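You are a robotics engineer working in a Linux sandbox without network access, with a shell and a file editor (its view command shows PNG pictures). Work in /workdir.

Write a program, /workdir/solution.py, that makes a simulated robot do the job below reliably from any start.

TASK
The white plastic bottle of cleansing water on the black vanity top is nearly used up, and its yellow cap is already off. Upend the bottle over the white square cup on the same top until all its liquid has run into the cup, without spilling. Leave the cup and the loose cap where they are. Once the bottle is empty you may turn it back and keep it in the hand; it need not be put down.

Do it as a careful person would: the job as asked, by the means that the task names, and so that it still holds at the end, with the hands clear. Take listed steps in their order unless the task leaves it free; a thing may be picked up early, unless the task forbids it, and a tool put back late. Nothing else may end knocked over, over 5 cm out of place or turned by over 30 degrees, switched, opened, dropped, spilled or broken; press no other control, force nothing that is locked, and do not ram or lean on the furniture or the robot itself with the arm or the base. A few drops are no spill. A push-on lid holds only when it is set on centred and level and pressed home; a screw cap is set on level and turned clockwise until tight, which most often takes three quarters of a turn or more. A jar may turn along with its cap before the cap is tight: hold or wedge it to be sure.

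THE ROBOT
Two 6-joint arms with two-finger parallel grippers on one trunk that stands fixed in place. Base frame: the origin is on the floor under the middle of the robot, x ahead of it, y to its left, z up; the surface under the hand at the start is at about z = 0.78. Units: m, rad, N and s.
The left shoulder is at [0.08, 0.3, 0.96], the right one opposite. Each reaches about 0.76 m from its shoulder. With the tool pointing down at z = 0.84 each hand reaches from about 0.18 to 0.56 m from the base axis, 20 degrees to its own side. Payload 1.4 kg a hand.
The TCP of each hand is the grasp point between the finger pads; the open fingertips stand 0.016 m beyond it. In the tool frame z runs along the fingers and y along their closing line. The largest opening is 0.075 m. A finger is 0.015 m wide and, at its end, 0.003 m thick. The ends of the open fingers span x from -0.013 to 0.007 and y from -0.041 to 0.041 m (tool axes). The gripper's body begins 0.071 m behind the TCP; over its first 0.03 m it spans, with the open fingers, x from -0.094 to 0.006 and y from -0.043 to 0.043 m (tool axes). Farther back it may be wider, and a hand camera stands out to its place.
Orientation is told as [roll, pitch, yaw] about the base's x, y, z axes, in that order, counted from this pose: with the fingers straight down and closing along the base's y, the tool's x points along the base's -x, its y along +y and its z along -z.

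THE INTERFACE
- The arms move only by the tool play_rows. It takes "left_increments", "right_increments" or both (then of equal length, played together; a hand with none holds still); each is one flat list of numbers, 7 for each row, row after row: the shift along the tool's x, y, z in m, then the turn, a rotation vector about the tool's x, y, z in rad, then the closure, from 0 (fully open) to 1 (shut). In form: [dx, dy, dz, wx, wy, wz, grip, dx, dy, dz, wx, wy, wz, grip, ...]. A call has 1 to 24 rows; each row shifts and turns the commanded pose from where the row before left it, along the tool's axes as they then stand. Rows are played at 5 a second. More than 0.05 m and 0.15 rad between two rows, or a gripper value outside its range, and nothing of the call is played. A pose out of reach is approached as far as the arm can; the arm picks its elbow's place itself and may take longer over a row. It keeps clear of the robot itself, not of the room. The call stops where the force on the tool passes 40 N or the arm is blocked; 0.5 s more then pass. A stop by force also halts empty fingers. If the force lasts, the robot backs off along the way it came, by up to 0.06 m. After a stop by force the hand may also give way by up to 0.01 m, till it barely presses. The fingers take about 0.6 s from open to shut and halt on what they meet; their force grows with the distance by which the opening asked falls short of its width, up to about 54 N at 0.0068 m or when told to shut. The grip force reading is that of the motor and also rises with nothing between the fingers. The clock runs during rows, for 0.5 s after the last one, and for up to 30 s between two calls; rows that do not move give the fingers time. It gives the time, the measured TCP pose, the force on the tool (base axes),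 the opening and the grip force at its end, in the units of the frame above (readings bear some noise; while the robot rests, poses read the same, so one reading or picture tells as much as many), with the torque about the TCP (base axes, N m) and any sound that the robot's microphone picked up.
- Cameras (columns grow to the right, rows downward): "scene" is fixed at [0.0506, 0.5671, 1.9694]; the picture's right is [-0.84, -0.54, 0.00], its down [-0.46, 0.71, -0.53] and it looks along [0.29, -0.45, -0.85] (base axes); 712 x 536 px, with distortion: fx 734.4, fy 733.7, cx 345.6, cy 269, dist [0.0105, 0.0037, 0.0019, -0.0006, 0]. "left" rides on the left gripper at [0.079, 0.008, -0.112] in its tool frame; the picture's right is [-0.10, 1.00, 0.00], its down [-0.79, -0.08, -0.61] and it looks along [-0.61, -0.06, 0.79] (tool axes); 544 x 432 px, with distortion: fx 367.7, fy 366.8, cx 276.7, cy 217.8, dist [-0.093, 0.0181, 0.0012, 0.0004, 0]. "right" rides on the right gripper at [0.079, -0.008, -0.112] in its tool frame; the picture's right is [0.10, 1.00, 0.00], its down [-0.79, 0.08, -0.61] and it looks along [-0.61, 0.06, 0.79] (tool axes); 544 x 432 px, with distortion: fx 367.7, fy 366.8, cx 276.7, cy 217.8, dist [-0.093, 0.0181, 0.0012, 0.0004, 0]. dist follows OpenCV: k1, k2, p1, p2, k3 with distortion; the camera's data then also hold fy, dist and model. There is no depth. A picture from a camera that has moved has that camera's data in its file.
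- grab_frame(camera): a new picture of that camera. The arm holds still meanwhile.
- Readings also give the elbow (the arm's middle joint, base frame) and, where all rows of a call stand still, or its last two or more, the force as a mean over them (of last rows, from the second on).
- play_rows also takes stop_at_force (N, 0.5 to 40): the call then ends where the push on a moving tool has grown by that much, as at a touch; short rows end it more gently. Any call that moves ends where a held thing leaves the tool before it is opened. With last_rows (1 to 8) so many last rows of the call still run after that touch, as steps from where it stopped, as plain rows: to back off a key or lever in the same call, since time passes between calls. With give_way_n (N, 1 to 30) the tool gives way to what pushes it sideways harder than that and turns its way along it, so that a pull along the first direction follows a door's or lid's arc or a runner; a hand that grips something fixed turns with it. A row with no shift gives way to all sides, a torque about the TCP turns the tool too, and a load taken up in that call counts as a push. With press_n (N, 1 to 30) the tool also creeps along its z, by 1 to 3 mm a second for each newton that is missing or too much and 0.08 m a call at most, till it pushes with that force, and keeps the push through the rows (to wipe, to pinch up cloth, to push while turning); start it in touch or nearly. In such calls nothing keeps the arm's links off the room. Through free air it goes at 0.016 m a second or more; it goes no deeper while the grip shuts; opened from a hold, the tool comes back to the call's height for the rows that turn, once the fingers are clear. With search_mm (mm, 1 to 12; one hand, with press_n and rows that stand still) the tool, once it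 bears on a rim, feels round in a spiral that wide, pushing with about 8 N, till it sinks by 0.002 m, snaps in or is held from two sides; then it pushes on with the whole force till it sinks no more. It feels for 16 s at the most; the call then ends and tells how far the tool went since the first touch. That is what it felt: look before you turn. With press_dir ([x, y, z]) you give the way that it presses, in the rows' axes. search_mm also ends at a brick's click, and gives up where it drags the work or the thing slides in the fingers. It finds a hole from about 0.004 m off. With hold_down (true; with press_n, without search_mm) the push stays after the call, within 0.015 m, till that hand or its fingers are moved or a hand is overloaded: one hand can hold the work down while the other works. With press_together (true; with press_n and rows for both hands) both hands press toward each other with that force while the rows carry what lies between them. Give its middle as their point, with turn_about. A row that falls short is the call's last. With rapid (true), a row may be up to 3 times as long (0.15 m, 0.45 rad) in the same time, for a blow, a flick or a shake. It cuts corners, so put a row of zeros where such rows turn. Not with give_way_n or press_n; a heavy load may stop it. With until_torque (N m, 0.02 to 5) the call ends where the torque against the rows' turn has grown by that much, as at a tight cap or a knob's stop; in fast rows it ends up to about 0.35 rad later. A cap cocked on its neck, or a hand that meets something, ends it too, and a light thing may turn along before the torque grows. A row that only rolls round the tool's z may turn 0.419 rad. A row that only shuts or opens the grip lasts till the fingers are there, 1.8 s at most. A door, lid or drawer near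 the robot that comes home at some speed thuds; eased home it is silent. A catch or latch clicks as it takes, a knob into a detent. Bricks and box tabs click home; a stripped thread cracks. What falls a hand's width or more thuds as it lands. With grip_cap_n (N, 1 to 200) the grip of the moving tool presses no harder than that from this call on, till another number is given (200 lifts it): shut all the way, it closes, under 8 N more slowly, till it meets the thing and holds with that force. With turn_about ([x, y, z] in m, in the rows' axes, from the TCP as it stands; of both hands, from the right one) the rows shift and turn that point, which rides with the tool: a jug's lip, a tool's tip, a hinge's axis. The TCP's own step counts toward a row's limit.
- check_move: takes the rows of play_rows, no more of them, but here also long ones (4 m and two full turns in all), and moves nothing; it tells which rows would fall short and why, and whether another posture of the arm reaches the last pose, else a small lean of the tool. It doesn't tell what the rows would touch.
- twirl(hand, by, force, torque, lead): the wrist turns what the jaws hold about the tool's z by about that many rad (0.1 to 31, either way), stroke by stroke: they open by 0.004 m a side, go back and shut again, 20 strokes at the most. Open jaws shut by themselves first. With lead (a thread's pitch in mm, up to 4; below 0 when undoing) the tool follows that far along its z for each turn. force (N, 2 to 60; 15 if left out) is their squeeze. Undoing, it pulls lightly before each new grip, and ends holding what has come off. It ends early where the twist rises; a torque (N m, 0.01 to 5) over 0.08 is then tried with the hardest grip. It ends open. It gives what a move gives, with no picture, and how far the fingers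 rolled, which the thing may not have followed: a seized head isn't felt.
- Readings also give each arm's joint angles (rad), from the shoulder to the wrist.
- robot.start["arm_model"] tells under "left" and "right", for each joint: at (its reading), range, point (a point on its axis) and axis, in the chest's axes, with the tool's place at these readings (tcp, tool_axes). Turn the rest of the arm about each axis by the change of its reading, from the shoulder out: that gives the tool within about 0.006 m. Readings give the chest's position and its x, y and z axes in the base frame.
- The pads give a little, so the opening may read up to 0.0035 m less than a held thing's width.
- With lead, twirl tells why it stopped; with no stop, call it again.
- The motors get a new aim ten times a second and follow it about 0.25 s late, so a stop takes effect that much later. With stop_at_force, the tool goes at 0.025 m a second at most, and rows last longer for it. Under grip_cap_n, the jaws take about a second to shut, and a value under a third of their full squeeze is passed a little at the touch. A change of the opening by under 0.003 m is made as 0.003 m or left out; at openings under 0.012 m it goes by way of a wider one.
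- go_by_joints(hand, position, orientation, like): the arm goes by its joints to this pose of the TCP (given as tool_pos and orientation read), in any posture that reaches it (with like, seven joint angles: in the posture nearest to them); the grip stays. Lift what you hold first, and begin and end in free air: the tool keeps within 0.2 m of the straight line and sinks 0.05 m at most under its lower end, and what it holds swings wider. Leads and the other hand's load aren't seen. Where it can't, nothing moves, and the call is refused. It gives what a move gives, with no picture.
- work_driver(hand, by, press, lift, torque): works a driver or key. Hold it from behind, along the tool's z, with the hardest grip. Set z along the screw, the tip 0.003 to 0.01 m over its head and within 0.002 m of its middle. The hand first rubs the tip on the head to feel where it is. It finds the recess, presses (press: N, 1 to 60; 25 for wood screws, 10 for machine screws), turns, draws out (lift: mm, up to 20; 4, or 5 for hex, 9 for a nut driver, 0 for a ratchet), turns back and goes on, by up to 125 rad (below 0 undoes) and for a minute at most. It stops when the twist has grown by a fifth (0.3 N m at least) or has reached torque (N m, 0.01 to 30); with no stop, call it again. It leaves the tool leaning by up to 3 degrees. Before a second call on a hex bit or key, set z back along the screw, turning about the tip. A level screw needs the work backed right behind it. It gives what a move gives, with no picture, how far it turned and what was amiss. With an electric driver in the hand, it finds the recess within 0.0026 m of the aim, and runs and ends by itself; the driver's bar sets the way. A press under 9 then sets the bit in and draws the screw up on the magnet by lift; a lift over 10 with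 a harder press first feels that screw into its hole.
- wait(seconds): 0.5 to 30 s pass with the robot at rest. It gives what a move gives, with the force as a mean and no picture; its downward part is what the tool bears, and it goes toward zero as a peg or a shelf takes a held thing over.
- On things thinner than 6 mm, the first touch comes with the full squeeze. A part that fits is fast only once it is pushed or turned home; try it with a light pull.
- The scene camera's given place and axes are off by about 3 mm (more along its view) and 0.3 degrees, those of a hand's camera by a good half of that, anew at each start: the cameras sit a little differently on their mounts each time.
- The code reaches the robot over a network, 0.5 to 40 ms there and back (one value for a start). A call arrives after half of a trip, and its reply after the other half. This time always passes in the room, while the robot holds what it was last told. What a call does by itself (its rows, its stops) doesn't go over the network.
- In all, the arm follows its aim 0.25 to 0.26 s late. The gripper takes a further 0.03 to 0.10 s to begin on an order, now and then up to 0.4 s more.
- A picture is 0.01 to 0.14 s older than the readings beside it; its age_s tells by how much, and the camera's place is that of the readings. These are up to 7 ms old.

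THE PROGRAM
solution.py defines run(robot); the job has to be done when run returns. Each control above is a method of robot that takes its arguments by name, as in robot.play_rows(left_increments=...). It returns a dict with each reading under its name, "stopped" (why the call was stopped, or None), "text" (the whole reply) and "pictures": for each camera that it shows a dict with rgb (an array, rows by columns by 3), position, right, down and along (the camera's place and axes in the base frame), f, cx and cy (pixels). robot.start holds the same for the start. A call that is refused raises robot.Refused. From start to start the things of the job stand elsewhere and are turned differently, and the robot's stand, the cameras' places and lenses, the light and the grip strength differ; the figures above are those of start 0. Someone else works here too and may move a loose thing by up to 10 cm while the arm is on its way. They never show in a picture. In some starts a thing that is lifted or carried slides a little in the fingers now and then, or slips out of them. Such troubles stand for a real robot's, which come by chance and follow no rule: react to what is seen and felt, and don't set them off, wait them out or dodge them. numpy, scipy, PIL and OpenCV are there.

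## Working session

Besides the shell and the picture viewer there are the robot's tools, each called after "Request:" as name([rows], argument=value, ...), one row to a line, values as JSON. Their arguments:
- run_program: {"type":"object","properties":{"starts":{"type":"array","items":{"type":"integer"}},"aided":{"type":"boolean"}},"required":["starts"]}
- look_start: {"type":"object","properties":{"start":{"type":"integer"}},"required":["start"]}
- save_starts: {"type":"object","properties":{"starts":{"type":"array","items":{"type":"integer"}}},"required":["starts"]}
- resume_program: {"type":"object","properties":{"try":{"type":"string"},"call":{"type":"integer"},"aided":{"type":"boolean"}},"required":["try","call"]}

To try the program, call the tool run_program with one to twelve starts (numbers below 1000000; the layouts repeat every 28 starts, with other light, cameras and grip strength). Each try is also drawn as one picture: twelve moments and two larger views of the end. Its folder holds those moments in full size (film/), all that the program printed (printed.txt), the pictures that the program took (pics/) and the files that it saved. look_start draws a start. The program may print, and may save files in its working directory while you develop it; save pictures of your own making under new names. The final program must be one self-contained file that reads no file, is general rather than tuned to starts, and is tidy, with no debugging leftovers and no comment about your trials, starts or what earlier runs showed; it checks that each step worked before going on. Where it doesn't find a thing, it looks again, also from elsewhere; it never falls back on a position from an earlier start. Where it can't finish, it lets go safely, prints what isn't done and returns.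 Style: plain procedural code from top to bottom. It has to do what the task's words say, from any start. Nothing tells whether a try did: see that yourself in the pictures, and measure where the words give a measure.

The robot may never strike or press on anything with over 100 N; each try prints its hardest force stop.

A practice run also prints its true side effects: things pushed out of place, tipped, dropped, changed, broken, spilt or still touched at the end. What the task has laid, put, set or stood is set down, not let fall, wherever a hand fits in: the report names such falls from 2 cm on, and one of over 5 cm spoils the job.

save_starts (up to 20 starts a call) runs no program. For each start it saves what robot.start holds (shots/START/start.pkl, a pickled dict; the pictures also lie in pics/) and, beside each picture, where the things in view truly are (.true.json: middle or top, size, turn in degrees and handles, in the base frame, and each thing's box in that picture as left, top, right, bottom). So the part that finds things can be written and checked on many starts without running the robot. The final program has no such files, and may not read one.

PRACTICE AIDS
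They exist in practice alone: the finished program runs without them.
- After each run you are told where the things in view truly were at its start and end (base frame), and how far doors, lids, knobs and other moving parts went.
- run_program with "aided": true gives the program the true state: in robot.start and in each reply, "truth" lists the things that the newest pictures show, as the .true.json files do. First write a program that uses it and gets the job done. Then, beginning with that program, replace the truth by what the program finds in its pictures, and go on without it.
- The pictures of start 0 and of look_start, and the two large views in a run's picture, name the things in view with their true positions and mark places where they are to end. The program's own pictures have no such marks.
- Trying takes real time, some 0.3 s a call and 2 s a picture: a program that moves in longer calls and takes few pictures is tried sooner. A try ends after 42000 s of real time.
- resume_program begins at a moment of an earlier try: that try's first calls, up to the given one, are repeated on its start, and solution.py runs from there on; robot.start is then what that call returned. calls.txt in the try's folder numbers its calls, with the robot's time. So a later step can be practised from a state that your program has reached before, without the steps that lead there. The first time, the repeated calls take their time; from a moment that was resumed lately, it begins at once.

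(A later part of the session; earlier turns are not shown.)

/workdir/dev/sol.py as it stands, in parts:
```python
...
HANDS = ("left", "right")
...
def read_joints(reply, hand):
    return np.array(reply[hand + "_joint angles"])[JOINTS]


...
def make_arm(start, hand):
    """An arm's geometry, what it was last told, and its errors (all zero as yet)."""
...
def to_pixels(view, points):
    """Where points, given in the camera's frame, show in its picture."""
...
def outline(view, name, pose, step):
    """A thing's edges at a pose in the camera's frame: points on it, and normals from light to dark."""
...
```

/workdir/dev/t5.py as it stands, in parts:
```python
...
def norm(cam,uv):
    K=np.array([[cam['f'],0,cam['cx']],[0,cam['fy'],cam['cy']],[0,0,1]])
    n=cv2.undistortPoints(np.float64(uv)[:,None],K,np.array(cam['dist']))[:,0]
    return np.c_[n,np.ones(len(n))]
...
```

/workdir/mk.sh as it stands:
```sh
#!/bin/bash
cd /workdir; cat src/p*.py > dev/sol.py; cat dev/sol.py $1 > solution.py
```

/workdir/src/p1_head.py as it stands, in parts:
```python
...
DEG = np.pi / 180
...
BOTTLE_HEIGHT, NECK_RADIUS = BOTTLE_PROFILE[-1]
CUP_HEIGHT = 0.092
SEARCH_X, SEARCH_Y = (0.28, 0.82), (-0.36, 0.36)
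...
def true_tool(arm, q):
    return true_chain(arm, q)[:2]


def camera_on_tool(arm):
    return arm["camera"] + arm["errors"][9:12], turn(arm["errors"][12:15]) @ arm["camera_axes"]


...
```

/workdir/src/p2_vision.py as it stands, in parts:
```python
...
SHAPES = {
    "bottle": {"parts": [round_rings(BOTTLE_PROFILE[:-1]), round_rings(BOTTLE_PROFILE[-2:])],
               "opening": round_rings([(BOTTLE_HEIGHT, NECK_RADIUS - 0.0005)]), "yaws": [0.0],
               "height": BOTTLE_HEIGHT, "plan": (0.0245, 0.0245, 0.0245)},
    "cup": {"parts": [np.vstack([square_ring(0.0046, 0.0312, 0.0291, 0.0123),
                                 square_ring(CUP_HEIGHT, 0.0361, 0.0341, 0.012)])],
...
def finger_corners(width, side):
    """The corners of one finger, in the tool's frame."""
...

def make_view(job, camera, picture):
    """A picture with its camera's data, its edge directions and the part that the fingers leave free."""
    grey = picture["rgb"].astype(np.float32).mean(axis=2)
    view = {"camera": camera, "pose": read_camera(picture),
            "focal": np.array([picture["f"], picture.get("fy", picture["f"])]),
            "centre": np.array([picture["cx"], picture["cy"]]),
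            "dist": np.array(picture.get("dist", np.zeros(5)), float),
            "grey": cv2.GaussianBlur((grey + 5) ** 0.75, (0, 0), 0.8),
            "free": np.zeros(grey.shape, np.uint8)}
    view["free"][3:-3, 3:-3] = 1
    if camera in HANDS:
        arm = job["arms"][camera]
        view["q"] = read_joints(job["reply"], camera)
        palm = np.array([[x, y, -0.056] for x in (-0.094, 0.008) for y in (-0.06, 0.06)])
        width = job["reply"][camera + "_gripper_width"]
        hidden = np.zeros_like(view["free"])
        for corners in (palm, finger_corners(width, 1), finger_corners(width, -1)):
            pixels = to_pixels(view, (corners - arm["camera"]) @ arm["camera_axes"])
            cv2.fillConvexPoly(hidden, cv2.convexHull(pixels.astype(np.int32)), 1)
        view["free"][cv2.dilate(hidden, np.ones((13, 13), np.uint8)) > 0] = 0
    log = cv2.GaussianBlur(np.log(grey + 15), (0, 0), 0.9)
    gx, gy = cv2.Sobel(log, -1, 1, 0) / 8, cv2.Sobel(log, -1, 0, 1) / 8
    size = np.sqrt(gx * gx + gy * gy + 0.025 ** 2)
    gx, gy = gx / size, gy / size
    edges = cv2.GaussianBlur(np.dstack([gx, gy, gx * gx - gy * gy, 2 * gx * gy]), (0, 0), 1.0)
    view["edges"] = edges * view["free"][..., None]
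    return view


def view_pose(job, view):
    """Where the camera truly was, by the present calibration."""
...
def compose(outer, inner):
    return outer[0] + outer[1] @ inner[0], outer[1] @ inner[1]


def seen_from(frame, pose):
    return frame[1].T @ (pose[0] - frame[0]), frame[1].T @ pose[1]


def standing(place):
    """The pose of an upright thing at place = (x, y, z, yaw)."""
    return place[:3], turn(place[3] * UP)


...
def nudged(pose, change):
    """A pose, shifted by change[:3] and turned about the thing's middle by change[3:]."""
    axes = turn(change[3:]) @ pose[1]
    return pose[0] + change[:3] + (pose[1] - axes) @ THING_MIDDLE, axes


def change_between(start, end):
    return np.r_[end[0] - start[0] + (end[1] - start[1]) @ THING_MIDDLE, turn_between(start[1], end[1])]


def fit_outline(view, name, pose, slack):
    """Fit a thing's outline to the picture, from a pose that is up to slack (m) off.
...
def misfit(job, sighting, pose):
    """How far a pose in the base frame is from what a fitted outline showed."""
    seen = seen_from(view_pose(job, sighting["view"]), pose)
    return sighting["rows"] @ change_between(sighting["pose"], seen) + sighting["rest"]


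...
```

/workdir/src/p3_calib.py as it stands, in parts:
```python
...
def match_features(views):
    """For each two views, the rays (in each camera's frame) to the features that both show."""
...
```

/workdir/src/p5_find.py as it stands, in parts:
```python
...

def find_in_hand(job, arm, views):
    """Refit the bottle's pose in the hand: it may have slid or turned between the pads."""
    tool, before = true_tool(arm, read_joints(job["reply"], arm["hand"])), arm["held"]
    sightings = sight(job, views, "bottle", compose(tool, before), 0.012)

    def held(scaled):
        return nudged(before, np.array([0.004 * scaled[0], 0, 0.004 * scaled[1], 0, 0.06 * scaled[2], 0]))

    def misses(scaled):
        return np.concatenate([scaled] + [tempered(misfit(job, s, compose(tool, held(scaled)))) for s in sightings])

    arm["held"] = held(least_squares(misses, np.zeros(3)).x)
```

```bash
cd /workdir; cat src/p6_plan.py src/p7_steps.py; cat dev/dbg.py
```

```text
# ---------------------------------------------------------------- planning

GRASP_HEIGHT = 0.078
HELD_WIDTH = 0.046
GRAVITY, STREAM_SPEED = 9.81, 0.27
CURTAIN_CORNER = (-0.12, 0.125)           # from the rack's front left corner
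READY_TILT = 68 * DEG                     # the little liquid that is left stays in up to this tilt
EMPTY_TILT = 128 * DEG                    # from here on the bottle's shoulder holds nothing back

# Upending takes two turns of the wrist, which keep the gripper above the stream: its last joint rolls
# almost to the stop, then its middle joint swings aside. A stage on this way is the wrist's slope, swing
# and roll, and how far short of the cup's middle it aims. The flatter ways are for a cup that is far off.
POUR_WAYS = [between(np.array([[first * DEG, -0.4, 0.4, 0], [first * DEG, -0.4, 1.99, 0],
                               [last * DEG, -1.37, 1.99, short]]), 9) * [1, side, side, 1]
             for first, last, short in ((62, 62, 0), (54, 54, 0), (52, 44, 0.004), (46, 35, 0.014))
             for side in (1, -1)]

# Balls (x, y, z, radius) that cover the gripper's body and its camera, in the tool's frame.
BODY_BALLS = np.array([[-0.043, 0, -0.11, 0.035], [-0.043, 0, -0.167, 0.04], [0.04, 0, -0.12, 0.02],
                       [0.087, 0.008, -0.122, 0.023], [0.087, -0.008, -0.122, 0.023]]
                      + [[x, y, -0.075, 0.012] for x in (-0.085, -0.043, 0) for y in (-0.035, 0, 0.035)])
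BOTTLE_SKIN = round_rings([(z, np.interp(z, *np.transpose(BOTTLE_PROFILE)))
                           for z in np.linspace(0, BOTTLE_HEIGHT, 11)], 12)


def hand_balls(held):
    """Balls that cover a hand, open or with the bottle at the pose held, in the tool's frame."""
    points = [] if held is None else [BOTTLE_SKIN @ held[1].T + held[0]]
    for side in (1, -1):
        corners = finger_corners(0.075 if held is None else HELD_WIDTH, side)
        points.append([(a + b) / 2 for a, b in itertools.combinations_with_replacement(corners, 2)])
    points = np.vstack(points)
    return np.vstack([BODY_BALLS, np.column_stack([points, np.zeros(len(points))])])


def arm_balls(arm, q, hand):
    """The centres and radii of the hand's balls and of balls over forearm and wrist, in the base frame."""
    tool, axes, points, directions = true_chain(arm, q)
    motor = points[4] + 0.025 * directions[4] * np.sign(directions[4] @ (points[4] - points[3]))
    links = np.vstack([np.linspace(points[2], points[3], 5), motor, points[5]])
    return np.vstack([links, tool + hand[:, :3] @ axes.T]), np.r_[np.full(len(links), 0.04), hand[:, 3]]


def beside(job, name, points):
    """How far points are outside of a standing thing's ground plan."""
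    half_x, half_y, corner = SHAPES[name]["plan"]
    foot, axes = standing(job["stand"][name]["place"])
    return np.linalg.norm(np.maximum(np.abs((points - foot) @ axes)[:, :2] + corner - [half_x, half_y], 0), axis=1) - corner


def clearance(job, arm, postures, held=None, things=("cup",)):
    """The least room on the way through the postures: to top, other arm, rack, curtain and things."""
    other = job["arms"][OTHER[arm["hand"]]]
    others, other_radii = arm_balls(other, other["q"], BODY_BALLS)
    hand, rooms = hand_balls(held), []
    for q in between(postures, 5):
        centres, radii = arm_balls(arm, q, hand)
        gaps = [centres[:, 2] - TOP_Z, (cdist(centres, others) - other_radii).min(axis=1) - 0.06,
                job["rack"][0] - centres[:, 0],
                np.linalg.norm(np.maximum(job["rack"] + CURTAIN_CORNER - centres[:, :2], 0), axis=1)]
        for name in things:
            above = centres[:, 2] - TOP_Z - SHAPES[name]["height"]
            gaps.append(np.hypot(np.maximum(beside(job, name, centres), 0), np.maximum(above, 0)))
        rooms.append((np.min(gaps, axis=0) - radii).min())
    return min(rooms)


def tilt_of(arm, q, held):
    return np.arccos(np.clip(compose(true_tool(arm, q), held)[1][2, 2], -1, 1))


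def between_pads(pose):
    """The bottle's pose in the tool's frame, once the pads have centred it."""
    return pose[0] * [1, 0, 1], turn([0, np.arctan2(pose[1][0, 2], pose[1][2, 2]), 0])


def plan_grasp(job, arm, swing, pitch):
    """Postures to take the bottle with the tool swung aside from the arm and pitched down, or None."""
    foot = job["stand"]["bottle"]["place"][:3]
    heading = turn((np.arctan2(*(foot - arm["points"][0])[1::-1]) + swing) * UP)
    ahead, axes = heading[:, 0], heading @ turn([0, pitch - np.pi / 2, 0]) @ FINGERS_DOWN
    grasp = foot + GRASP_HEIGHT * UP + 0.003 * ahead
    look_from = look_posture(arm, foot - 0.29 * ahead + 0.2 * UP, foot + THING_MIDDLE)
    postures = [look_from]
    for back, up in ((0.075, 0.005), (0.04, 0.002), (0, 0), (0, 0.06), (0, 0.125)):
        if postures[-1] is not None:
            postures.append(solve_pose(arm, grasp - back * ahead + up * UP, axes, postures[-1]))
    if postures[-1] is None:
        return None
    held = between_pads(seen_from((grasp, axes), (foot, np.eye(3))))
    room = min(clearance(job, arm, [watch_posture(job, arm), *postures[:2]], things=SHAPES),
               clearance(job, arm, postures[1:4]), clearance(job, arm, postures[4:], held))
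    if room < 0.006:
        return None
    cost = (100 * max(0.03 - room, 0) + 2 * swing ** 2 + 4 * pitch
            + 4 * max(postures[1][2] - 2.5, 0) + 4 * max(0.9 - postures[-1][2], 0))
    return {"arm": arm, "swing": swing, "pitch": pitch, "look": postures[:1], "before": postures[1:2],
            "reach": postures[2:4], "lift": postures[4:], "held": held, "cost": cost}


def lip_of(bottle):
    """The lowest point of the mouth of the bottle at this pose, and its axis."""
    axis = bottle[1][:, 2]
    return bottle[0] + BOTTLE_HEIGHT * axis - NECK_RADIUS * unit(UP - axis[2] * axis), axis


def stream(lip, axis, speed):
    """Points of the stream from the lip down to the cup's rim."""
    fall = speed * max(-axis[2], 0)
    times = np.linspace(0, (np.sqrt(fall ** 2 + 2 * GRAVITY * max(lip[2] - TOP_Z - CUP_HEIGHT, 0)) - fall) / GRAVITY, 6)
    return lip + np.outer(times, speed * axis) - np.outer(GRAVITY / 2 * times ** 2, UP)


def pour_posture(job, arm, held, stage, height=0.0):
    """The posture at this stage that aims the stream into the cup from as low as the hand can go, or None."""
    slope, swing, roll, short = stage
    aim, hand = job["stand"]["cup"]["place"][:2] - [short, 0], hand_balls(held)
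    q = np.array([0.5, 0.6, 1.5, 0.0, np.pi / 2 + swing, roll])
    for _ in range(25):
        q[3] = np.pi / 2 + slope - q[1] - q[2]
        tool, axes, points, directions = true_chain(arm, q)
        lip, axis = lip_of(compose((tool, axes), held))
        shift = np.r_[aim - stream(lip - height * UP, axis, STREAM_SPEED / 1.5)[-1, :2], 0]
        centres = tool + hand[:, :3] @ axes.T + shift
        allowed = CUP_HEIGHT + 0.016 - 1.5 * np.maximum(beside(job, "cup", centres) - hand[:, 3] - 0.016, 0)
        shift[2] = height + (TOP_Z + np.maximum(allowed, 0.025) + hand[:, 3] - centres[:, 2]).max()
        if np.linalg.norm(shift) < 3e-4:
            return q if np.allclose(q, within_range(arm, q)) else None
        moves = np.cross(directions, lip - points)
        step = np.linalg.solve(np.column_stack([moves[0], moves[1] - moves[3], moves[2] - moves[3]]), shift)
        q[:3] += step * min(1.0, 0.4 / np.abs(step).max())
        q[2] = max(q[2], 0.3)
    return None


def plan_pour(job, arm, held, way):
    """The stages of this way that upend the bottle over the cup, and a posture to begin from, or None."""
    stages, postures = [], []
    for stage in way:
        q = pour_posture(job, arm, held, stage)
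        if q is not None and tilt_of(arm, q, held) < READY_TILT:
            stages, postures = [stage], [q]
        elif postures and q is not None and clearance(job, arm, [postures[-1], q], held) > 0.008:
            stages.append(stage)
            postures.append(q)
        elif postures:
            break
    if not postures or tilt_of(arm, postures[-1], held) < EMPTY_TILT + 2 * DEG:
        return None
    ready = pour_posture(job, arm, held, stages[0], 0.04)
    if ready is None or clearance(job, arm, [ready, postures[0]], held) < 0.008:
        return None
    room = clearance(job, arm, [ready, *postures], held, things=())
    cost = (8 * (np.pi - tilt_of(arm, postures[-1], held)) + 100 * max(0.025 - room, 0)
            + 2 * max(0.9 - min(q[2] for q in postures), 0) + 0.5 * (way[0][2] < 0))
    return {"stages": stages, "ready": ready, "cost": cost}


def cheapest_first(plans):
    return sorted(filter(None, plans), key=lambda plan: plan["cost"])


def plan_carry(job, arm, held, start, end):
    """Postures from start to end that keep clear of everything and the liquid in, or None."""
    for rise in (0.0, 0.03, 0.06, 0.09):
        way = [start, *[raised(arm, q, rise) for q in (start, end)], end]
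        if (all(q is not None for q in way) and clearance(job, arm, way[1:3], held) > 0.018
                and max(tilt_of(arm, q, held) for q in between(way[1:3], 8)) < READY_TILT + 5 * DEG):
            return way[1:]
    return None


# ---------------------------------------------------------------- the steps

GRIP_FORCE = 20.0
DRAIN_SECONDS = 8.0


def choose_grasp(job):
    """The best way to take the bottle, of those after which the same arm can pour."""
    for pitch in np.array([20, 28]) * DEG:
        options = []
        for arm in job["arms"].values():
            grasps = cheapest_first(plan_grasp(job, arm, swing * DEG, pitch) for swing in range(-60, 61, 10))
            pours = cheapest_first(plan_pour(job, arm, grasps[0]["held"], way) for way in POUR_WAYS) if grasps else []
            if pours:
                options.append({**grasps[0], "cost": grasps[0]["cost"] + pours[0]["cost"]})
        if options:
            return cheapest_first(options)[0]
    raise RuntimeError("neither hand can take the bottle and upend it over the cup")


def watch(job, arm, target):
    """Turn the other hand's camera to the target."""
    watcher = job["arms"][OTHER[arm["hand"]]]
    q = watch_posture(job, watcher, target + THING_MIDDLE)
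    if q is not None:
        move(job, watcher, [q])


def reach_for_bottle(job):
    """Bring an open hand round the bottle, looking on the way. Gives the plan, or None if a thing was moved."""
    plan = choose_grasp(job)
    arm = plan["arm"]
    watch(job, arm, np.mean([stand["place"][:3] for stand in job["stand"].values()], axis=0))
    arm["grip"] = 0.0
    for leg, speed in (("look", 0.16), ("before", 0.1), ("reach", 0.05)):
        move(job, arm, plan[leg], speed)
        if leg != "look":
            settle(job, arm)
        if has_moved(job, ["bottle"] if leg == "reach" else list(SHAPES), look(job, *HANDS, "scene")):
            return None
        plan = plan_grasp(job, arm, plan["swing"], plan["pitch"])
        if plan is None:
            return None
    return plan


def take_bottle(job):
    """Grip the bottle and lift it. Gives the arm that holds it."""
    for _ in range(5):
        plan = reach_for_bottle(job)
        if plan:
            break
        withdraw(job)
    else:
        raise RuntimeError("the things don't stay in place")
    arm = plan["arm"]
    move(job, arm, plan["reach"][-1:], 0.05)
    settle(job, arm)
    set_grip(job, arm, 1.0, grip_cap_n=GRIP_FORCE)
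    if not 0.038 < job["reply"][arm["hand"] + "_gripper_width"] < 0.052:
        raise RuntimeError("the fingers did not close on the bottle")
    tool = true_tool(arm, read_joints(job["reply"], arm["hand"]))
    arm["held"] = between_pads(seen_from(tool, standing(job["stand"]["bottle"]["place"])))
    arm["lift"] = plan["lift"]
    move(job, arm, plan["lift"], 0.08)
    watch(job, arm, job["stand"]["cup"]["place"][:3])
    return arm


def carry_to_cup(job, arm):
    """Bring the bottle over the cup, tilted but not yet pouring. Gives the stages that upend it from there."""
    for _ in range(5):
        for plan in cheapest_first(plan_pour(job, arm, arm["held"], way) for way in POUR_WAYS):
            way = plan_carry(job, arm, arm["held"], arm["q"], plan["ready"])
            if way:
                break
        else:
            raise RuntimeError("the hand can't upend the bottle where the cup stands")
        move(job, arm, way, 0.12, 0.4)
        settle(job, arm)
        views = look(job, *HANDS, "scene")
        find_in_hand(job, arm, views)
        if not has_moved(job, ["cup"], views):
            return plan["stages"]
    raise RuntimeError("the cup doesn't stay in place")


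def cup_was_moved(job, views):
    """A quick look while the hand hides much of the cup: does the cup show somewhere else?"""
    known = job["stand"]["cup"]
    count = len(known["sightings"])
    locate(job, "cup", views)
    del known["sightings"][count:]
    return np.linalg.norm(job["stand"]["cup"]["place"][:2] - known["place"][:2]) > 0.012


def pour(job, arm, stages):
    """Upend the bottle stage by stage, let it drain and turn it back. Tells whether it was emptied."""
    passed, emptied = [arm["q"]], False
    try:
        for stage in stages:
            q = pour_posture(job, arm, arm["held"], stage)
            if q is None or clearance(job, arm, [q], arm["held"]) < 0.004:
                break
            move(job, arm, [q], 0.04, 0.09)
            passed.append(q)
            trim(job, arm)
            views = look(job, *HANDS)
            find_in_hand(job, arm, views)
            if cup_was_moved(job, views):
                adjust(job)
                return False
        job["reply"] = job["robot"].wait(seconds=DRAIN_SECONDS)
        check_hold(job, arm)
        emptied = tilt_of(arm, read_joints(job["reply"], arm["hand"]), arm["held"]) > EMPTY_TILT
        job["emptied"] = emptied
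    finally:
        if arm["held"] is not None:
            move(job, arm, passed[::-1], 0.1, 0.4)
    return emptied


def withdraw(job):
    """Open the hands, raise them over the things and bring them back to where they wait."""
    for arm in job["arms"].values():
        if np.abs(arm["q"] - watch_posture(job, arm))[:3].max() > 0.3:
            set_grip(job, arm, 0.0)
            centres, radii = arm_balls(arm, arm["q"], hand_balls(None))
            q = raised(arm, arm["q"], max(TOP_Z + BOTTLE_HEIGHT + 0.025 - (centres[:, 2] - radii).min(), 0))
            move(job, arm, [arm["q"] - [0, 0.25, 0, 0, 0, 0] if q is None else q], 0.1)
            arm["trim"] = np.zeros(6)
            move(job, arm, [watch_posture(job, arm)])


def run(robot):
    job = {"robot": robot, "reply": robot.start, "arms": {hand: make_arm(robot.start, hand) for hand in HANDS},
           "scene_errors": np.zeros(6), "stands": [], "pairs": [], "emptied": False}
    find_things(job)
    arm = take_bottle(job)
    for _ in range(3):
        if pour(job, arm, carry_to_cup(job, arm)):
            break
    move(job, arm, plan_carry(job, arm, arm["held"], arm["q"], arm["lift"][-1]), 0.12, 0.4)


# ======== development wrapper (not part of the final program)
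import pickle as _pk, time as _tm, sys as _sys, traceback as _tb
np.set_printoptions(precision=1, suppress=True, linewidth=200)
_LOG=[];_S={};_OUT=[]
def _say(*a): _OUT.append(' '.join(str(x) for x in a))
def _truth(r):
    T=r.get('truth')
    if T is None:return
    T=T.get('things',T) if isinstance(T,dict) else T
    for t in T:
        if t['name']=='micellar water bottle':_S['bottle']=t
        if t['name']=='square cup':_S['cup']=t
class _P:
    def __init__(s,robot):s.robot=robot;s.start=s.r=robot.start;s.Refused=robot.Refused;_truth(s.start);s.n=0
    def _do(s,f,k):
        r=getattr(s.robot,f)(**k);s.r=r;s.n+=1;_truth(r)
        if r['stopped'] or any('out of reach' in x for x in r):_say('!!STOP',s.n,r['stopped'],[(x,r[x]) for x in r if 'out of reach' in x])
        if any('sound' in x or 'heard' in x for x in r):_say('!!SOUND',s.n,[(x,r[x]) for x in r if 'sound' in x or 'heard' in x])
        return r
    def play_rows(s,**k):return s._do('play_rows',k)
    def wait(s,**k):return s._do('wait',k)
    def grab_frame(s,camera):
        r=s.robot.grab_frame(camera=camera);s.n+=1;_truth(r);p=dict(r['pictures'][camera]);job=_S.get('job')
        _LOG.append(dict(camera=camera,reply={k:v for k,v in s.r.items() if k not in('pictures','truth','text')},picture=p,truth={k:_S.get(k) for k in('bottle','cup')},n=s.n,
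            state=None if job is None else dict(errors={h:a['errors'] for h,a in job['arms'].items()},held={h:a['held'] for h,a in job['arms'].items()},scene=job['scene_errors'],places={k:v['place'] for k,v in job.get('stand',{}).items()})))
        return r
def _wrap(name,after):
    f=globals()[name]
    def g(job,*a,**k):
        _S['job']=job;t=_tm.process_time()
        try:r=f(job,*a,**k)
        except Exception as e:_say('!!',name,repr(e));raise
        after(job,r,_tm.process_time()-t,*a);return r
    globals()[name]=g
def _err(job,n):
    return (job['stand'][n]['place'][:2]-_S[n]['centre'][:2])*1e3 if n in _S and n in job['stand'] else job['stand'][n]['place'][:2]*1e3
def _at(job):return f"[{job['robot'].n} t{job['reply']['time']:.0f}]"
def _a_locate(job,r,t,name,views):
    st=job['stand'].get(name)
    if not r:_say(_at(job),' locate',name,'NOT FOUND');return
    ss=[s for s in _S.get('last',[]) ]
    i=[k for k,x in enumerate(job['stands']) if x is st][0]
    _say(_at(job),' locate',name,'#%d'%i,' '.join(f"{s['view']['camera'][0]}{s['score']:.2f}/{np.linalg.norm(misfit(job,s,standing(st['place']))):.1f}" for s in st['sightings'] if any(s['view'] is v for v in views)),f'{t:.1f}s')
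_wrap('locate',_a_locate)
_wrap('adjust',lambda job,r,t:_say('  adjust',{n:_err(job,n) for n in job['stand']},f'{t:.1f}s'))
_wrap('find_rack',lambda job,r,t:_say('rack',r*1e3,{h:a['errors'][:6]/DEG for h,a in job['arms'].items()}))
_wrap('choose_grasp',lambda job,r,t:_say(_at(job),'GRASP',r['arm']['hand'],round(r['swing']/DEG),round(r['pitch']/DEG),round(r['cost'],1)))
_wrap('carry_to_cup',lambda job,r,t,arm:_say(_at(job),'POUR',r[0]/DEG,r[-1]/DEG,len(r)))
def _miss(job,arm):return (chain(arm,read_joints(job['reply'],arm['hand']))[0]-chain(arm,arm['q'])[0])*1e3
_wrap('settle',lambda job,r,t,arm:_say('  settled',_miss(job,arm)))
def _a_hand(job,r,t,arm,views):
    q=read_joints(job['reply'],arm['hand']);B=compose(true_tool(arm,q),arm['held']);lip,ax=lip_of(B);c=job['stand']['cup']['place']
    ss=sight(job,views,'bottle',B,.004);h=arm['held'];mouth=h[0]+h[1][:,2]*BOTTLE_HEIGHT
    x=f"{_at(job)} tilt {tilt_of(arm,q,h)/DEG:.0f} lip {(lip-c[:3]-CUP_HEIGHT*UP)*1e3} miss {_miss(job,arm)} mouth {mouth[[0,2]]*1e3} a {np.arctan2(-h[1][2,2],-h[1][0,2])/DEG:.1f} w {job['reply'][arm['hand']+'_gripper_width']*1e3:.1f} "+' '.join(f"{s['view']['camera'][0]}{s['score']:.2f}" for s in ss)
    if 'bottle' in _S and 'cup' in _S:x+=f" TRUE tilt {_S['bottle'].get('tilt')} relerr {((B[0]+ax*.0665-c[:3])-(np.array(_S['bottle']['centre'])-np.r_[_S['cup']['centre'][:2],.78]))*1e3}"
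    _say(x)
_wrap('find_in_hand',_a_hand)
_run=run
def run(robot):
    p=_P(robot);import builtins;out=[]
    globals()['print']=lambda *a:(_say('PRINT',*a),out.append(' '.join(map(str,a))))
    try:
        _run(p)
        if 'extra' in globals():extra(_S['job'])
    except Exception:_say(_tb.format_exc());out.append('CRASH '+_tb.format_exc()[-200:])
    open('out.txt','w').write('\n'.join(_OUT)+'\n')
    for l in _LOG:l['picture']['rgb']=cv2.imencode('.png',np.ascontiguousarray(l['picture']['rgb']))[1]
    _pk.dump((robot.start,_LOG),open('log.pkl','wb'));builtins.print('|'.join(out)[:400])
```

```bash
cd /workdir; sed 's/array//g; s/  */ /g' runs/012_start0/out.txt | grep -v "locate\|adjust" | cut -c1-200; cat mont.py; ls dev; cat runs/012_start0/calls.txt | head -5
```

```text
rack [759.2 175.5] {'left': ([-0.3, 0.3, -0.1, -5.7, -1.6, -0.5]), 'right': ([0.1, 0.2, 0.1, 2.3, 2.4, 3.2])}
[21 t25] GRASP right -10 20 7.4
 settled [0.8 1.1 1. ]
 settled [-0.3 -0.2 -0.4]
 settled [-0.1 1.2 -1.1]
 settled [-0.4 -1.7 -0.9]
[45 t68] tilt 62 lip [ -0.3 -26.3 91.9] miss [-0.4 -1.7 -0.9] mouth [-38.1 -15.1] a 21.4 w 45.4 r0.67 TRUE tilt 63 relerr [ 2. -7.4 -2.1]
[45 t68] POUR [ 62. 22.9 -33. 0. ] [ 62. 78.5 -114. 0. ] 18
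[48 t71] tilt 61 lip [ -0.4 -23.2 56.3] miss [ 1.3 -0.5 2.7] mouth [-31.7 -14.6] a 23.1 w 45.4 r0.63 TRUE tilt 62 relerr [ 0.9 -14.7 -5.4]
[51 t75] tilt 67 lip [ 2.9 -18.7 46.9] miss [-0.5 -1.5 -1.2] mouth [-30.9 -13.2] a 22.2 w 45.4 r0.64 TRUE tilt 69 relerr [ 3.8 -15.5 -4.2]
[54 t79] tilt 73 lip [ 3.3 -11.9 46.6] miss [-0.3 0.1 0.7] mouth [-34.5 -14.6] a 22.1 w 45.4 r0.72 TRUE tilt 74 relerr [ 4.7 -11.9 -1.7]
[57 t83] tilt 79 lip [ 4.8 -9.6 44.1] miss [-0.5 2.3 1.3] mouth [-37.7 -15.6] a 22.0 w 45.4 r0.78 TRUE tilt 80 relerr [ 6.8 -10.1 1.7]
[60 t87] tilt 84 lip [ 5.8 -8.5 35.4] miss [-0.9 2.5 1.8] mouth [-39.3 -16.1] a 21.9 w 45.4 r0.80 TRUE tilt 85 relerr [ 7.8 -8.2 2.4]
[63 t91] tilt 89 lip [ 6.3 -9.4 28.8] miss [-0.5 -1.4 -1.7] mouth [-42.6 -17.3] a 21.8 w 45.4 r0.82 TRUE tilt 90 relerr [ 6.3 -6. 1.9]
[66 t95] tilt 93 lip [ 11.8 -12.3 26.7] miss [-1.2 -0.6 -0.7] mouth [-38.5 -15.3] a 21.7 w 45.4 r0.75 TRUE tilt 94 relerr [10.3 -8.5 2.3]
[69 t99] tilt 97 lip [11.3 -6.9 25.2] miss [ 2. -0.9 1. ] mouth [-39.6 -15.7] a 21.6 w 45.4 r0.77 TRUE tilt 98 relerr [ 8.5 -3.1 3.9]
[72 t104] tilt 100 lip [12.1 -4.7 21.8] miss [ 1.9 -0.3 -0.1] mouth [-39.5 -15.8] a 21.7 w 45.4 r0.77 TRUE tilt 101 relerr [ 9.6 -2.6 4.5]
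[75 t107] tilt 105 lip [ 6.2 -2.5 23. ] miss [-1.2 1.3 1.9] mouth [-40.9 -17. ] a 22.1 w 45.4 r0.77 TRUE tilt 106 relerr [ 7. -0.8 4.9]
[78 t110] tilt 110 lip [12.5 -5.8 26.8] miss [ 1.6 -0.6 1.5] mouth [-39.3 -16.6] a 22.4 w 45.4 r0.73 TRUE tilt 112 relerr [ 9.3 -3. 6.7]
[81 t113] tilt 115 lip [ 9.7 -5.9 26.5] miss [-0.5 -0.7 -2.4] mouth [-38.6 -16.4] a 22.5 w 45.4 r0.63 TRUE tilt 117 relerr [ 8.8 -3.1 6.9]
[84 t116] tilt 122 lip [11.5 -5.1 35.4] miss [0.4 0.4 1.1] mouth [-38.4 -15.3] a 21.9 w 45.4 r0.58 TRUE tilt 123 relerr [ 9.4 -3.5 8.6]
[87 t119] tilt 128 lip [10.6 -5.5 40.9] miss [ 0.4 -0.1 0.5] mouth [-39.1 -14.8] a 21.3 w 45.4 r0.60 TRUE tilt 129 relerr [ 8.1 -3.4 8.7]
[90 t122] tilt 132 lip [ 7.8 -5.2 48.5] miss [-1. 0.3 -1.3] mouth [-36.9 -16.5] a 22.9 w 45.4 r0.64 TRUE tilt 134 relerr [ 8.3 -3.1 10.8]
[93 t125] tilt 137 lip [10.6 -7.3 54. ] miss [ 0.8 -1.2 -1.9] mouth [-35.8 -16.5] a 23.3 w 45.4 r0.73 TRUE tilt 140 relerr [ 7.7 -4.9 12.5]
[96 t128] tilt 142 lip [ 8. -4.6 60.2] miss [ 0.2 0.6 -0.1] mouth [-36.8 -17.4] a 23.6 w 45.4 r0.75 TRUE tilt 145 relerr [ 6.5 -3.5 12.3]
[99 t132] tilt 149 lip [ 8.2 -5.7 65.7] miss [ 0.1 -0.2 2.3] mouth [-39. -17.1] a 22.8 w 45.4 r0.73 TRUE tilt 151 relerr [ 4.6 -3.4 12.6]
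import pickle,sys,numpy as np,cv2
def mont(ims,n,name):
    h=max(i.shape[0] for i in ims);w=max(i.shape[1] for i in ims)
    r=(len(ims)+n-1)//n
    M=np.zeros((r*h,n*w,3),np.uint8)
    for k,i in enumerate(ims): M[k//n*h:k//n*h+i.shape[0],k%n*w:k%n*w+i.shape[1]]=i
    cv2.imwrite(name,M[...,::-1])
if __name__=='__main__':
  for g in range(4):
    ims=[]
    for s in range(g*9,g*9+9):
        d=pickle.load(open(f'shots/{s}/start.pkl','rb'))
        im=d['pictures']['scene']['rgb'].copy()
        cv2.putText(im,str(s),(10,30),0,1,(255,255,0),2)
        ims.append(im)
    mont(ims,3,f'pics/m{g}.png')
dbg.py
e1.py
e2.py
e3.py
e4.py
e5.py
e6.py
kin.py
mock.py
mv.py
pnp.pkl
pnp2.pkl
sfm.pkl
sol.py
t1.py
t10.py
t11.py
t12.py
t13.py
t14.py
t15.py
t16.py
t17.py
t2.py
t3.py
t4.py
t5.py
t6.py
t7.py
t8.py
t9.py
vis0.py
vis1.py
1 3.2 s play_rows
2 3.2 s grab_frame
3 5.1 s play_rows
4 5.1 s grab_frame
5 8.1 s play_rows
```

```bash
cd /workdir; cat > dev/lg.py <<'E'
import pickle,sys,cv2,numpy as np
sys.path.insert(0,'/workdir/dev')
from sol import *
def load(d):
    start,L=pickle.load(open(f'/workdir/runs/{d}/log.pkl','rb'))
    for l in L:l['picture']['rgb']=cv2.imdecode(l['picture']['rgb'],1)
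    return start,L
def job_at(start,l):
    job={"reply":l['reply'],"arms":{h:make_arm(start,h) for h in HANDS},"scene_errors":np.zeros(6),"stands":[],"stand":{}}
    s=l['state']
    if s:
        for h in HANDS:job['arms'][h]['errors']=s['errors'][h];job['arms'][h]['held']=s['held'][h];job['arms'][h]['q']=read_joints(l['reply'],h)
        job['scene_errors']=s['scene']
        for k,v in s['places'].items():job['stand'][k]={'place':v,'sightings':[]};job['stands'].append(job['stand'][k])
    return job
def montage(ims,cols,f,w=None):
    if w:ims=[cv2.resize(i,(w,int(w*432/544)),interpolation=cv2.INTER_AREA) for i in ims]
    while len(ims)%cols:ims.append(np.zeros_like(ims[0]))
    cv2.imwrite(f,np.vstack([np.hstack(ims[i:i+cols]) for i in range(0,len(ims),cols)])[:,:,::-1])
def draw(im,view,name,pose,col=(0,255,0)):
    p,n=outline(view,name,pose,5.);px=to_pixels(view,p@pose[1].T+pose[0])
    for x,y in px:
        if 0<=x<im.shape[1] and 0<=y<im.shape[0]:im[int(y+.5)%im.shape[0],int(x+.5)%im.shape[1]]=col
E
cat > dev/t20.py <<'E'
from lg import *
start,L=load('012_start0')
for i,l in enumerate(L):print(i,l['camera'],l['n'],l['state'] and l['state']['held']['right'] is not None,end=' | ')
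own=[l for l in L if l['camera']=='right' and l['n']>35]
ims=[]
for l in own[-12:]:
    ims.append(l['picture']['rgb'].copy())
montage(ims,4,'/workdir/pics/own.png',400)
oth=[l for l in L if l['camera']=='left' and l['n']>35]
montage([l['picture']['rgb'].copy() for l in oth[-12:]],4,'/workdir/pics/oth.png',400)
E
cd dev; python t20.py
```

```text
0 left 2 None | 1 left 4 None | 2 left 6 None | 3 left 8 None | 4 left 10 None | 5 right 12 None | 6 right 14 None | 7 right 16 None | 8 right 18 None | 9 right 20 None | 10 scene 21 None | 11 left 24 False | 12 right 25 False | 13 scene 26 False | 14 left 29 False | 15 right 30 False | 16 scene 31 False | 17 left 34 False | 18 right 35 False | 19 scene 36 False | 20 left 43 True | 21 right 44 True | 22 scene 45 True | 23 left 47 True | 24 right 48 True | 25 left 50 True | 26 right 51 True | 27 left 53 True | 28 right 54 True | 29 left 56 True | 30 right 57 True | 31 left 59 True | 32 right 60 True | 33 left 62 True | 34 right 63 True | 35 left 65 True | 36 right 66 True | 37 left 68 True | 38 right 69 True | 39 left 71 True | 40 right 72 True | 41 left 74 True | 42 right 75 True | 43 left 77 True | 44 right 78 True | 45 left 80 True | 46 right 81 True | 47 left 83 True | 48 right 84 True | 49 left 86 True | 50 right 87 True | 51 left 89 True | 52 right 90 True | 53 left 92 True | 54 right 93 True | 55 left 95 True | 56 right 96 True | 57 left 98 True | 58 right 99 True | 
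```

```bash
cd /workdir/dev; cat > t20.py <<'E'
from lg import *
start,L=load('012_start0')
ims=[]
for i in (18,21,24,32,40,46,52,58):
    l=L[i];job=job_at(start,l);im=l['picture']['rgb'].copy();v=make_view(job,'right',l['picture']);arm=job['arms']['right']
    h=L[21]['state']['held']['right']
    draw(im,v,'bottle',seen_from(camera_on_tool(arm),h))
    ims.append(im)
montage(ims,4,'/workdir/pics/own.png',480)
ims=[]
for i in (20,23,31,39,45,51,57,22):
    l=L[i];job=job_at(start,l);im=l['picture']['rgb'].copy();v=make_view(job,l['camera'],l['picture']);arm=job['arms']['right']
    h=L[21]['state']['held']['right']
    draw(im,v,'bottle',seen_from(view_pose(job,v),compose(true_tool(arm,arm['q']),h)))
    draw(im,v,'cup',seen_from(view_pose(job,v),standing(job['stand']['cup']['place'])),(255,0,0))
    ims.append(im)
montage(ims,4,'/workdir/pics/oth.png',480)
print(h, h[0]+h[1][:,2]*BOTTLE_HEIGHT)
E
python t20.py
```

```text
(array([ 0.07056233, -0.        ,  0.0244834 ]), array([[-0.35572159, -0.        , -0.93459197],
       [ 0.        ,  1.        , -0.        ],
       [ 0.93459197,  0.        , -0.35572159]])) [-0.04626167 -0.         -0.0199818 ]
```

View /workdir/pics/own.png

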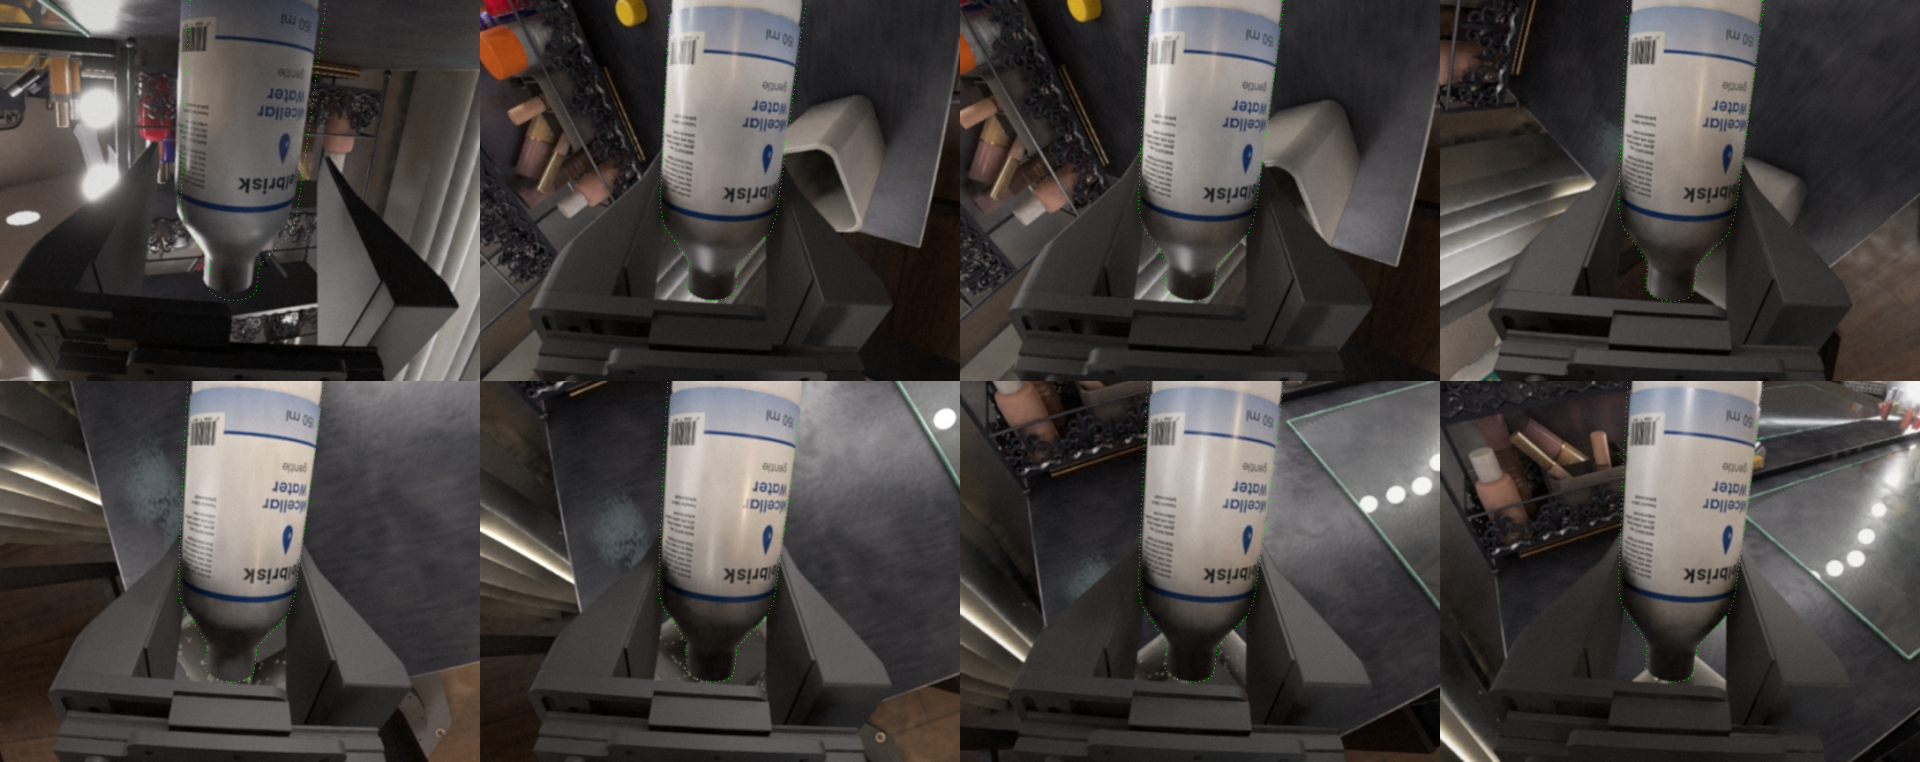

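View /workdir/pics/oth.png

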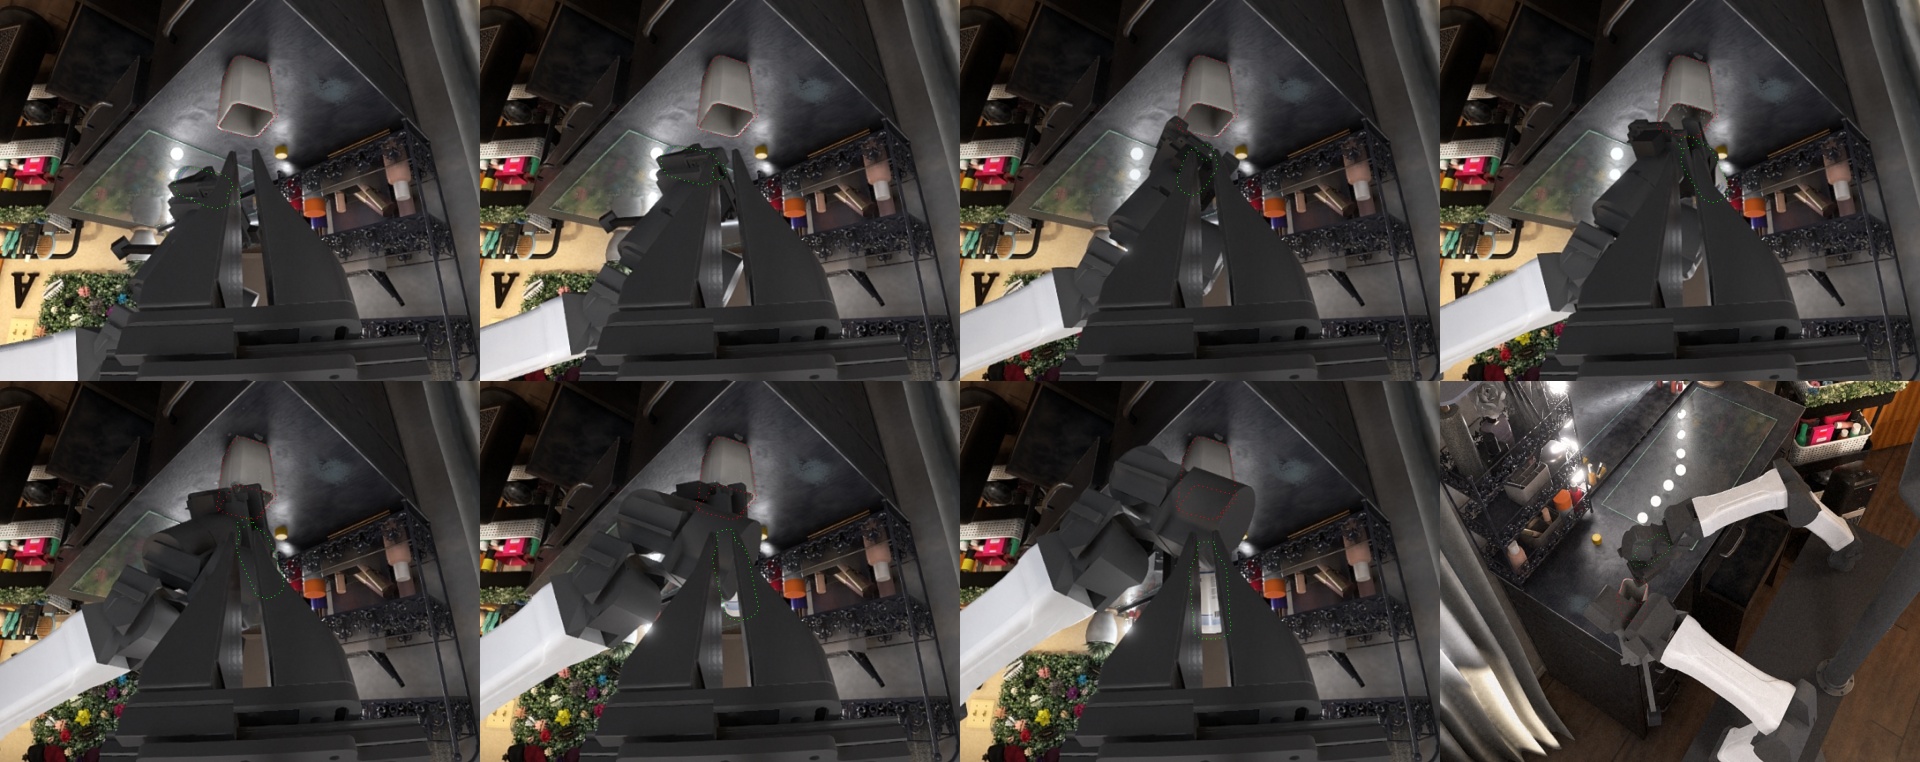

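```bash
cd /workdir; python - <<'E'
import re
p='src/p5_find.py';s=open(p).read()
i=s.index('def find_in_hand')
s=s[:i]+'''def label_spots(arm, rays, held):
    """Where rays of the hand's camera meet the bottle's wall, in the bottle's frame, and which of them do."""
    eye, axes = seen_from(held, camera_on_tool(arm))
    ways = rays @ axes.T
    ways /= np.linalg.norm(ways[:, :2], axis=1, keepdims=True)
    nearest = -ways[:, :2] @ eye[:2]
    inside = BOTTLE_RADIUS ** 2 + nearest ** 2 - eye[:2] @ eye[:2]
    spots = eye + ways * (nearest - np.sqrt(np.maximum(inside, 0)))[:, None]
    return spots, (inside > (0.3 * BOTTLE_RADIUS) ** 2) & (spots[:, 2] < 0.088)


def find_in_hand(arm, view):
    """Follow the bottle's label from the first picture in the hand: it may slide or turn between the pads."""
    first_view, first_held = arm["gripped"]
    for _, _, first, now in match_features([{**v, "free": v["load"]} for v in (first_view, view)]):
        spots, on_label = label_spots(arm, first, first_held)
        spots, now = spots[on_label], now[on_label]

        def misses(change):
            foot, axes = seen_from(camera_on_tool(arm), nudged(first_held, change))
            seen = spots @ axes.T + foot
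            return np.r_[((seen[:, :2] / seen[:, 2:] - now[:, :2]) * view["focal"]).ravel(), change / SLIDE_SIZES]

        change = np.zeros(6)
        for loss, pixels in (("soft_l1", 3.0), ("cauchy", 1.0)):
            change = least_squares(misses, change, loss=loss, f_scale=pixels, x_scale=SLIDE_SIZES).x
        if (np.linalg.norm(misses(change)[:-6].reshape(-1, 2), axis=1) < 2).sum() >= 8:
            arm["held"] = nudged(first_held, change)
            return True
    return False
'''
s=s.replace('''def label_spots''','''SLIDE_SIZES = np.array([0.01, 0.0005, 0.004, 0.1, 0.1, 0.03])


def label_spots''')
open(p,'w').write(s)
p='src/p1_head.py';s=open(p).read()
s=s.replace("CUP_HEIGHT = 0.092","BOTTLE_RADIUS = 0.0245\nCUP_HEIGHT = 0.092")
open(p,'w').write(s)
p='src/p2_vision.py';s=open(p).read()
old=s[s.index("        hidden = np.zeros_like(view[\"free\"])"):s.index("    log = cv2.GaussianBlur(np.log")]
new='''        load = [part @ arm["held"][1].T + arm["held"][0] for part in SHAPES["bottle"]["parts"] if arm["held"]]
        view["free"] &= 1 - covered(view, arm, [palm, finger_corners(width, 1), finger_corners(width, -1)])
        view["load"] = view["free"] & covered(view, arm, load)
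        view["free"] -= view["load"]
'''
s=s.replace(old,new)
s=s.replace('''def make_view(''','''def covered(view, arm, parts):
    """The pixels of a hand's picture that these convex parts, given in the tool's frame, hide."""
    mask = np.zeros_like(view["free"])
    for corners in parts:
        pixels = to_pixels(view, (corners - arm["camera"]) @ arm["camera_axes"])
        cv2.fillConvexPoly(mask, cv2.convexHull(pixels.astype(np.int32)), 1)
    return cv2.dilate(mask, np.ones((13, 13), np.uint8))


def make_view(''')
s=s.replace('"plan": (0.0245, 0.0245, 0.0245)','"plan": (BOTTLE_RADIUS,) * 3')
open(p,'w').write(s)
E
./mk.sh; cd dev; cat > t21.py <<'E'
from lg import *
import time
np.set_printoptions(precision=2,suppress=True,linewidth=200)
start,L=load('012_start0')
h0=L[21]['state']['held']['right']
def mk(i):
    l=L[i];job=job_at(start,l);job['arms']['right']['held']=h0;return job,make_view(job,'right',l['picture'])
job,v0=mk(21)
for i in [18]+list(range(24,59,2)):
    job,v=mk(i);arm=job['arms']['right'];arm['gripped']=(v0,h0)
    t=time.time();ok=find_in_hand(arm,v);c=change_between(h0,arm['held'])
    n=len(match_features([{**x, "free": x["load"]} for x in (v0, v)])[0][2])
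    f=fit_outline(v,'cup',seen_from(view_pose(job,v),standing(job['stand']['cup']['place'])),.008)
    print(i,ok,n,c[:3]*1e3,c[3:]/DEG,round(time.time()-t,2),f and (round(f['score'],2),round(f['shown'],2),np.linalg.norm(misfit(job,f,standing(job['stand']['cup']['place']))).round(1)))
E
python t21.py; grep locate ../runs/012_start0/out.txt | head -12
```

```text
18 True 60 [ 4.63 -1.83 -0.26] [-0.44  1.5  -0.6 ] 0.21 None
24 True 173 [-0.02  0.05 -0.03] [-0.14 -0.11 -0.01] 0.16 None
26 True 148 [-0.   -0.05 -0.05] [ 0.11 -0.09  0.09] 0.17 None
28 True 117 [-0.02 -0.05 -0.02] [ 0.12 -0.11  0.11] 0.17 None
30 True 102 [ 0.03 -0.07  0.06] [0.2  0.11 0.11] 0.17 None
32 True 107 [ 0.01 -0.05 -0.01] [ 0.16 -0.01  0.1 ] 0.16 None
34 True 95 [ 0.02 -0.02  0.01] [0.09 0.02 0.07] 0.16 None
36 True 97 [ 0.03 -0.05  0.13] [0.22 0.21 0.13] 0.16 None
38 True 91 [ 0.02 -0.02  0.03] [0.1  0.06 0.07] 0.16 None
40 True 94 [-0.02  0.03  0.14] [0.01 0.07 0.07] 0.17 None
42 True 88 [-0.02 -0.02 -0.02] [ 0.14 -0.08  0.11] 0.16 None
44 True 87 [-0.05 -0.04 -0.02] [ 0.19 -0.15  0.14] 0.16 None
46 True 96 [-0.03  0.    0.02] [ 0.11 -0.04  0.09] 0.16 None
48 True 94 [ 0.02 -0.03  0.01] [0.19 0.1  0.13] 0.17 None
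50 True 98 [-0.   -0.01 -0.03] [ 0.1  -0.03  0.11] 0.16 None
52 True 91 [ 0.02 -0.05 -0.05] [ 0.2  -0.    0.17] 0.16 None
54 True 92 [-0.05 -0.    0.04] [ 0.13 -0.05  0.14] 0.16 None
56 True 89 [ 0.02 -0.05  0.02] [0.24 0.12 0.17] 0.17 None
58 True 101 [0.01 0.02 0.04] [0.1  0.11 0.08] 0.17 None
[21 t25]  locate bottle #0 l0.48/2.1 l0.68/2.2 r0.93/2.3 r0.93/2.9 r0.88/1.2 r0.94/2.3 r0.94/1.9 s0.69/2.7 1.8s
[21 t25]  locate cup #1 l0.76/5.6 l0.85/4.2 l0.83/3.8 l0.77/4.4 l0.67/4.1 r0.66/3.8 r0.74/3.7 r0.81/4.0 r0.74/4.2 r0.72/2.5 8.2s
[26 t42]  locate bottle #0 r0.90/2.4 s0.68/0.7 0.0s
[26 t42]  locate cup #1 l0.67/1.4 r0.73/1.3 0.0s
[31 t46]  locate bottle #0 r0.86/2.6 s0.67/0.5 0.0s
[31 t46]  locate cup #1 l0.67/1.1 r0.67/2.1 0.0s
[36 t51]  locate bottle #0 r0.75/3.3 0.3s
[45 t68]  locate cup #1 l0.56/1.7 r0.67/2.7 0.0s
[48 t71]  locate cup #1 l0.54/1.6 0.6s
[51 t75]  locate cup #1 l0.52/1.6 0.6s
[54 t79]  locate cup #1 l0.50/1.6 0.5s
[57 t83]  locate cup #1 l0.49/1.6 0.5s
```

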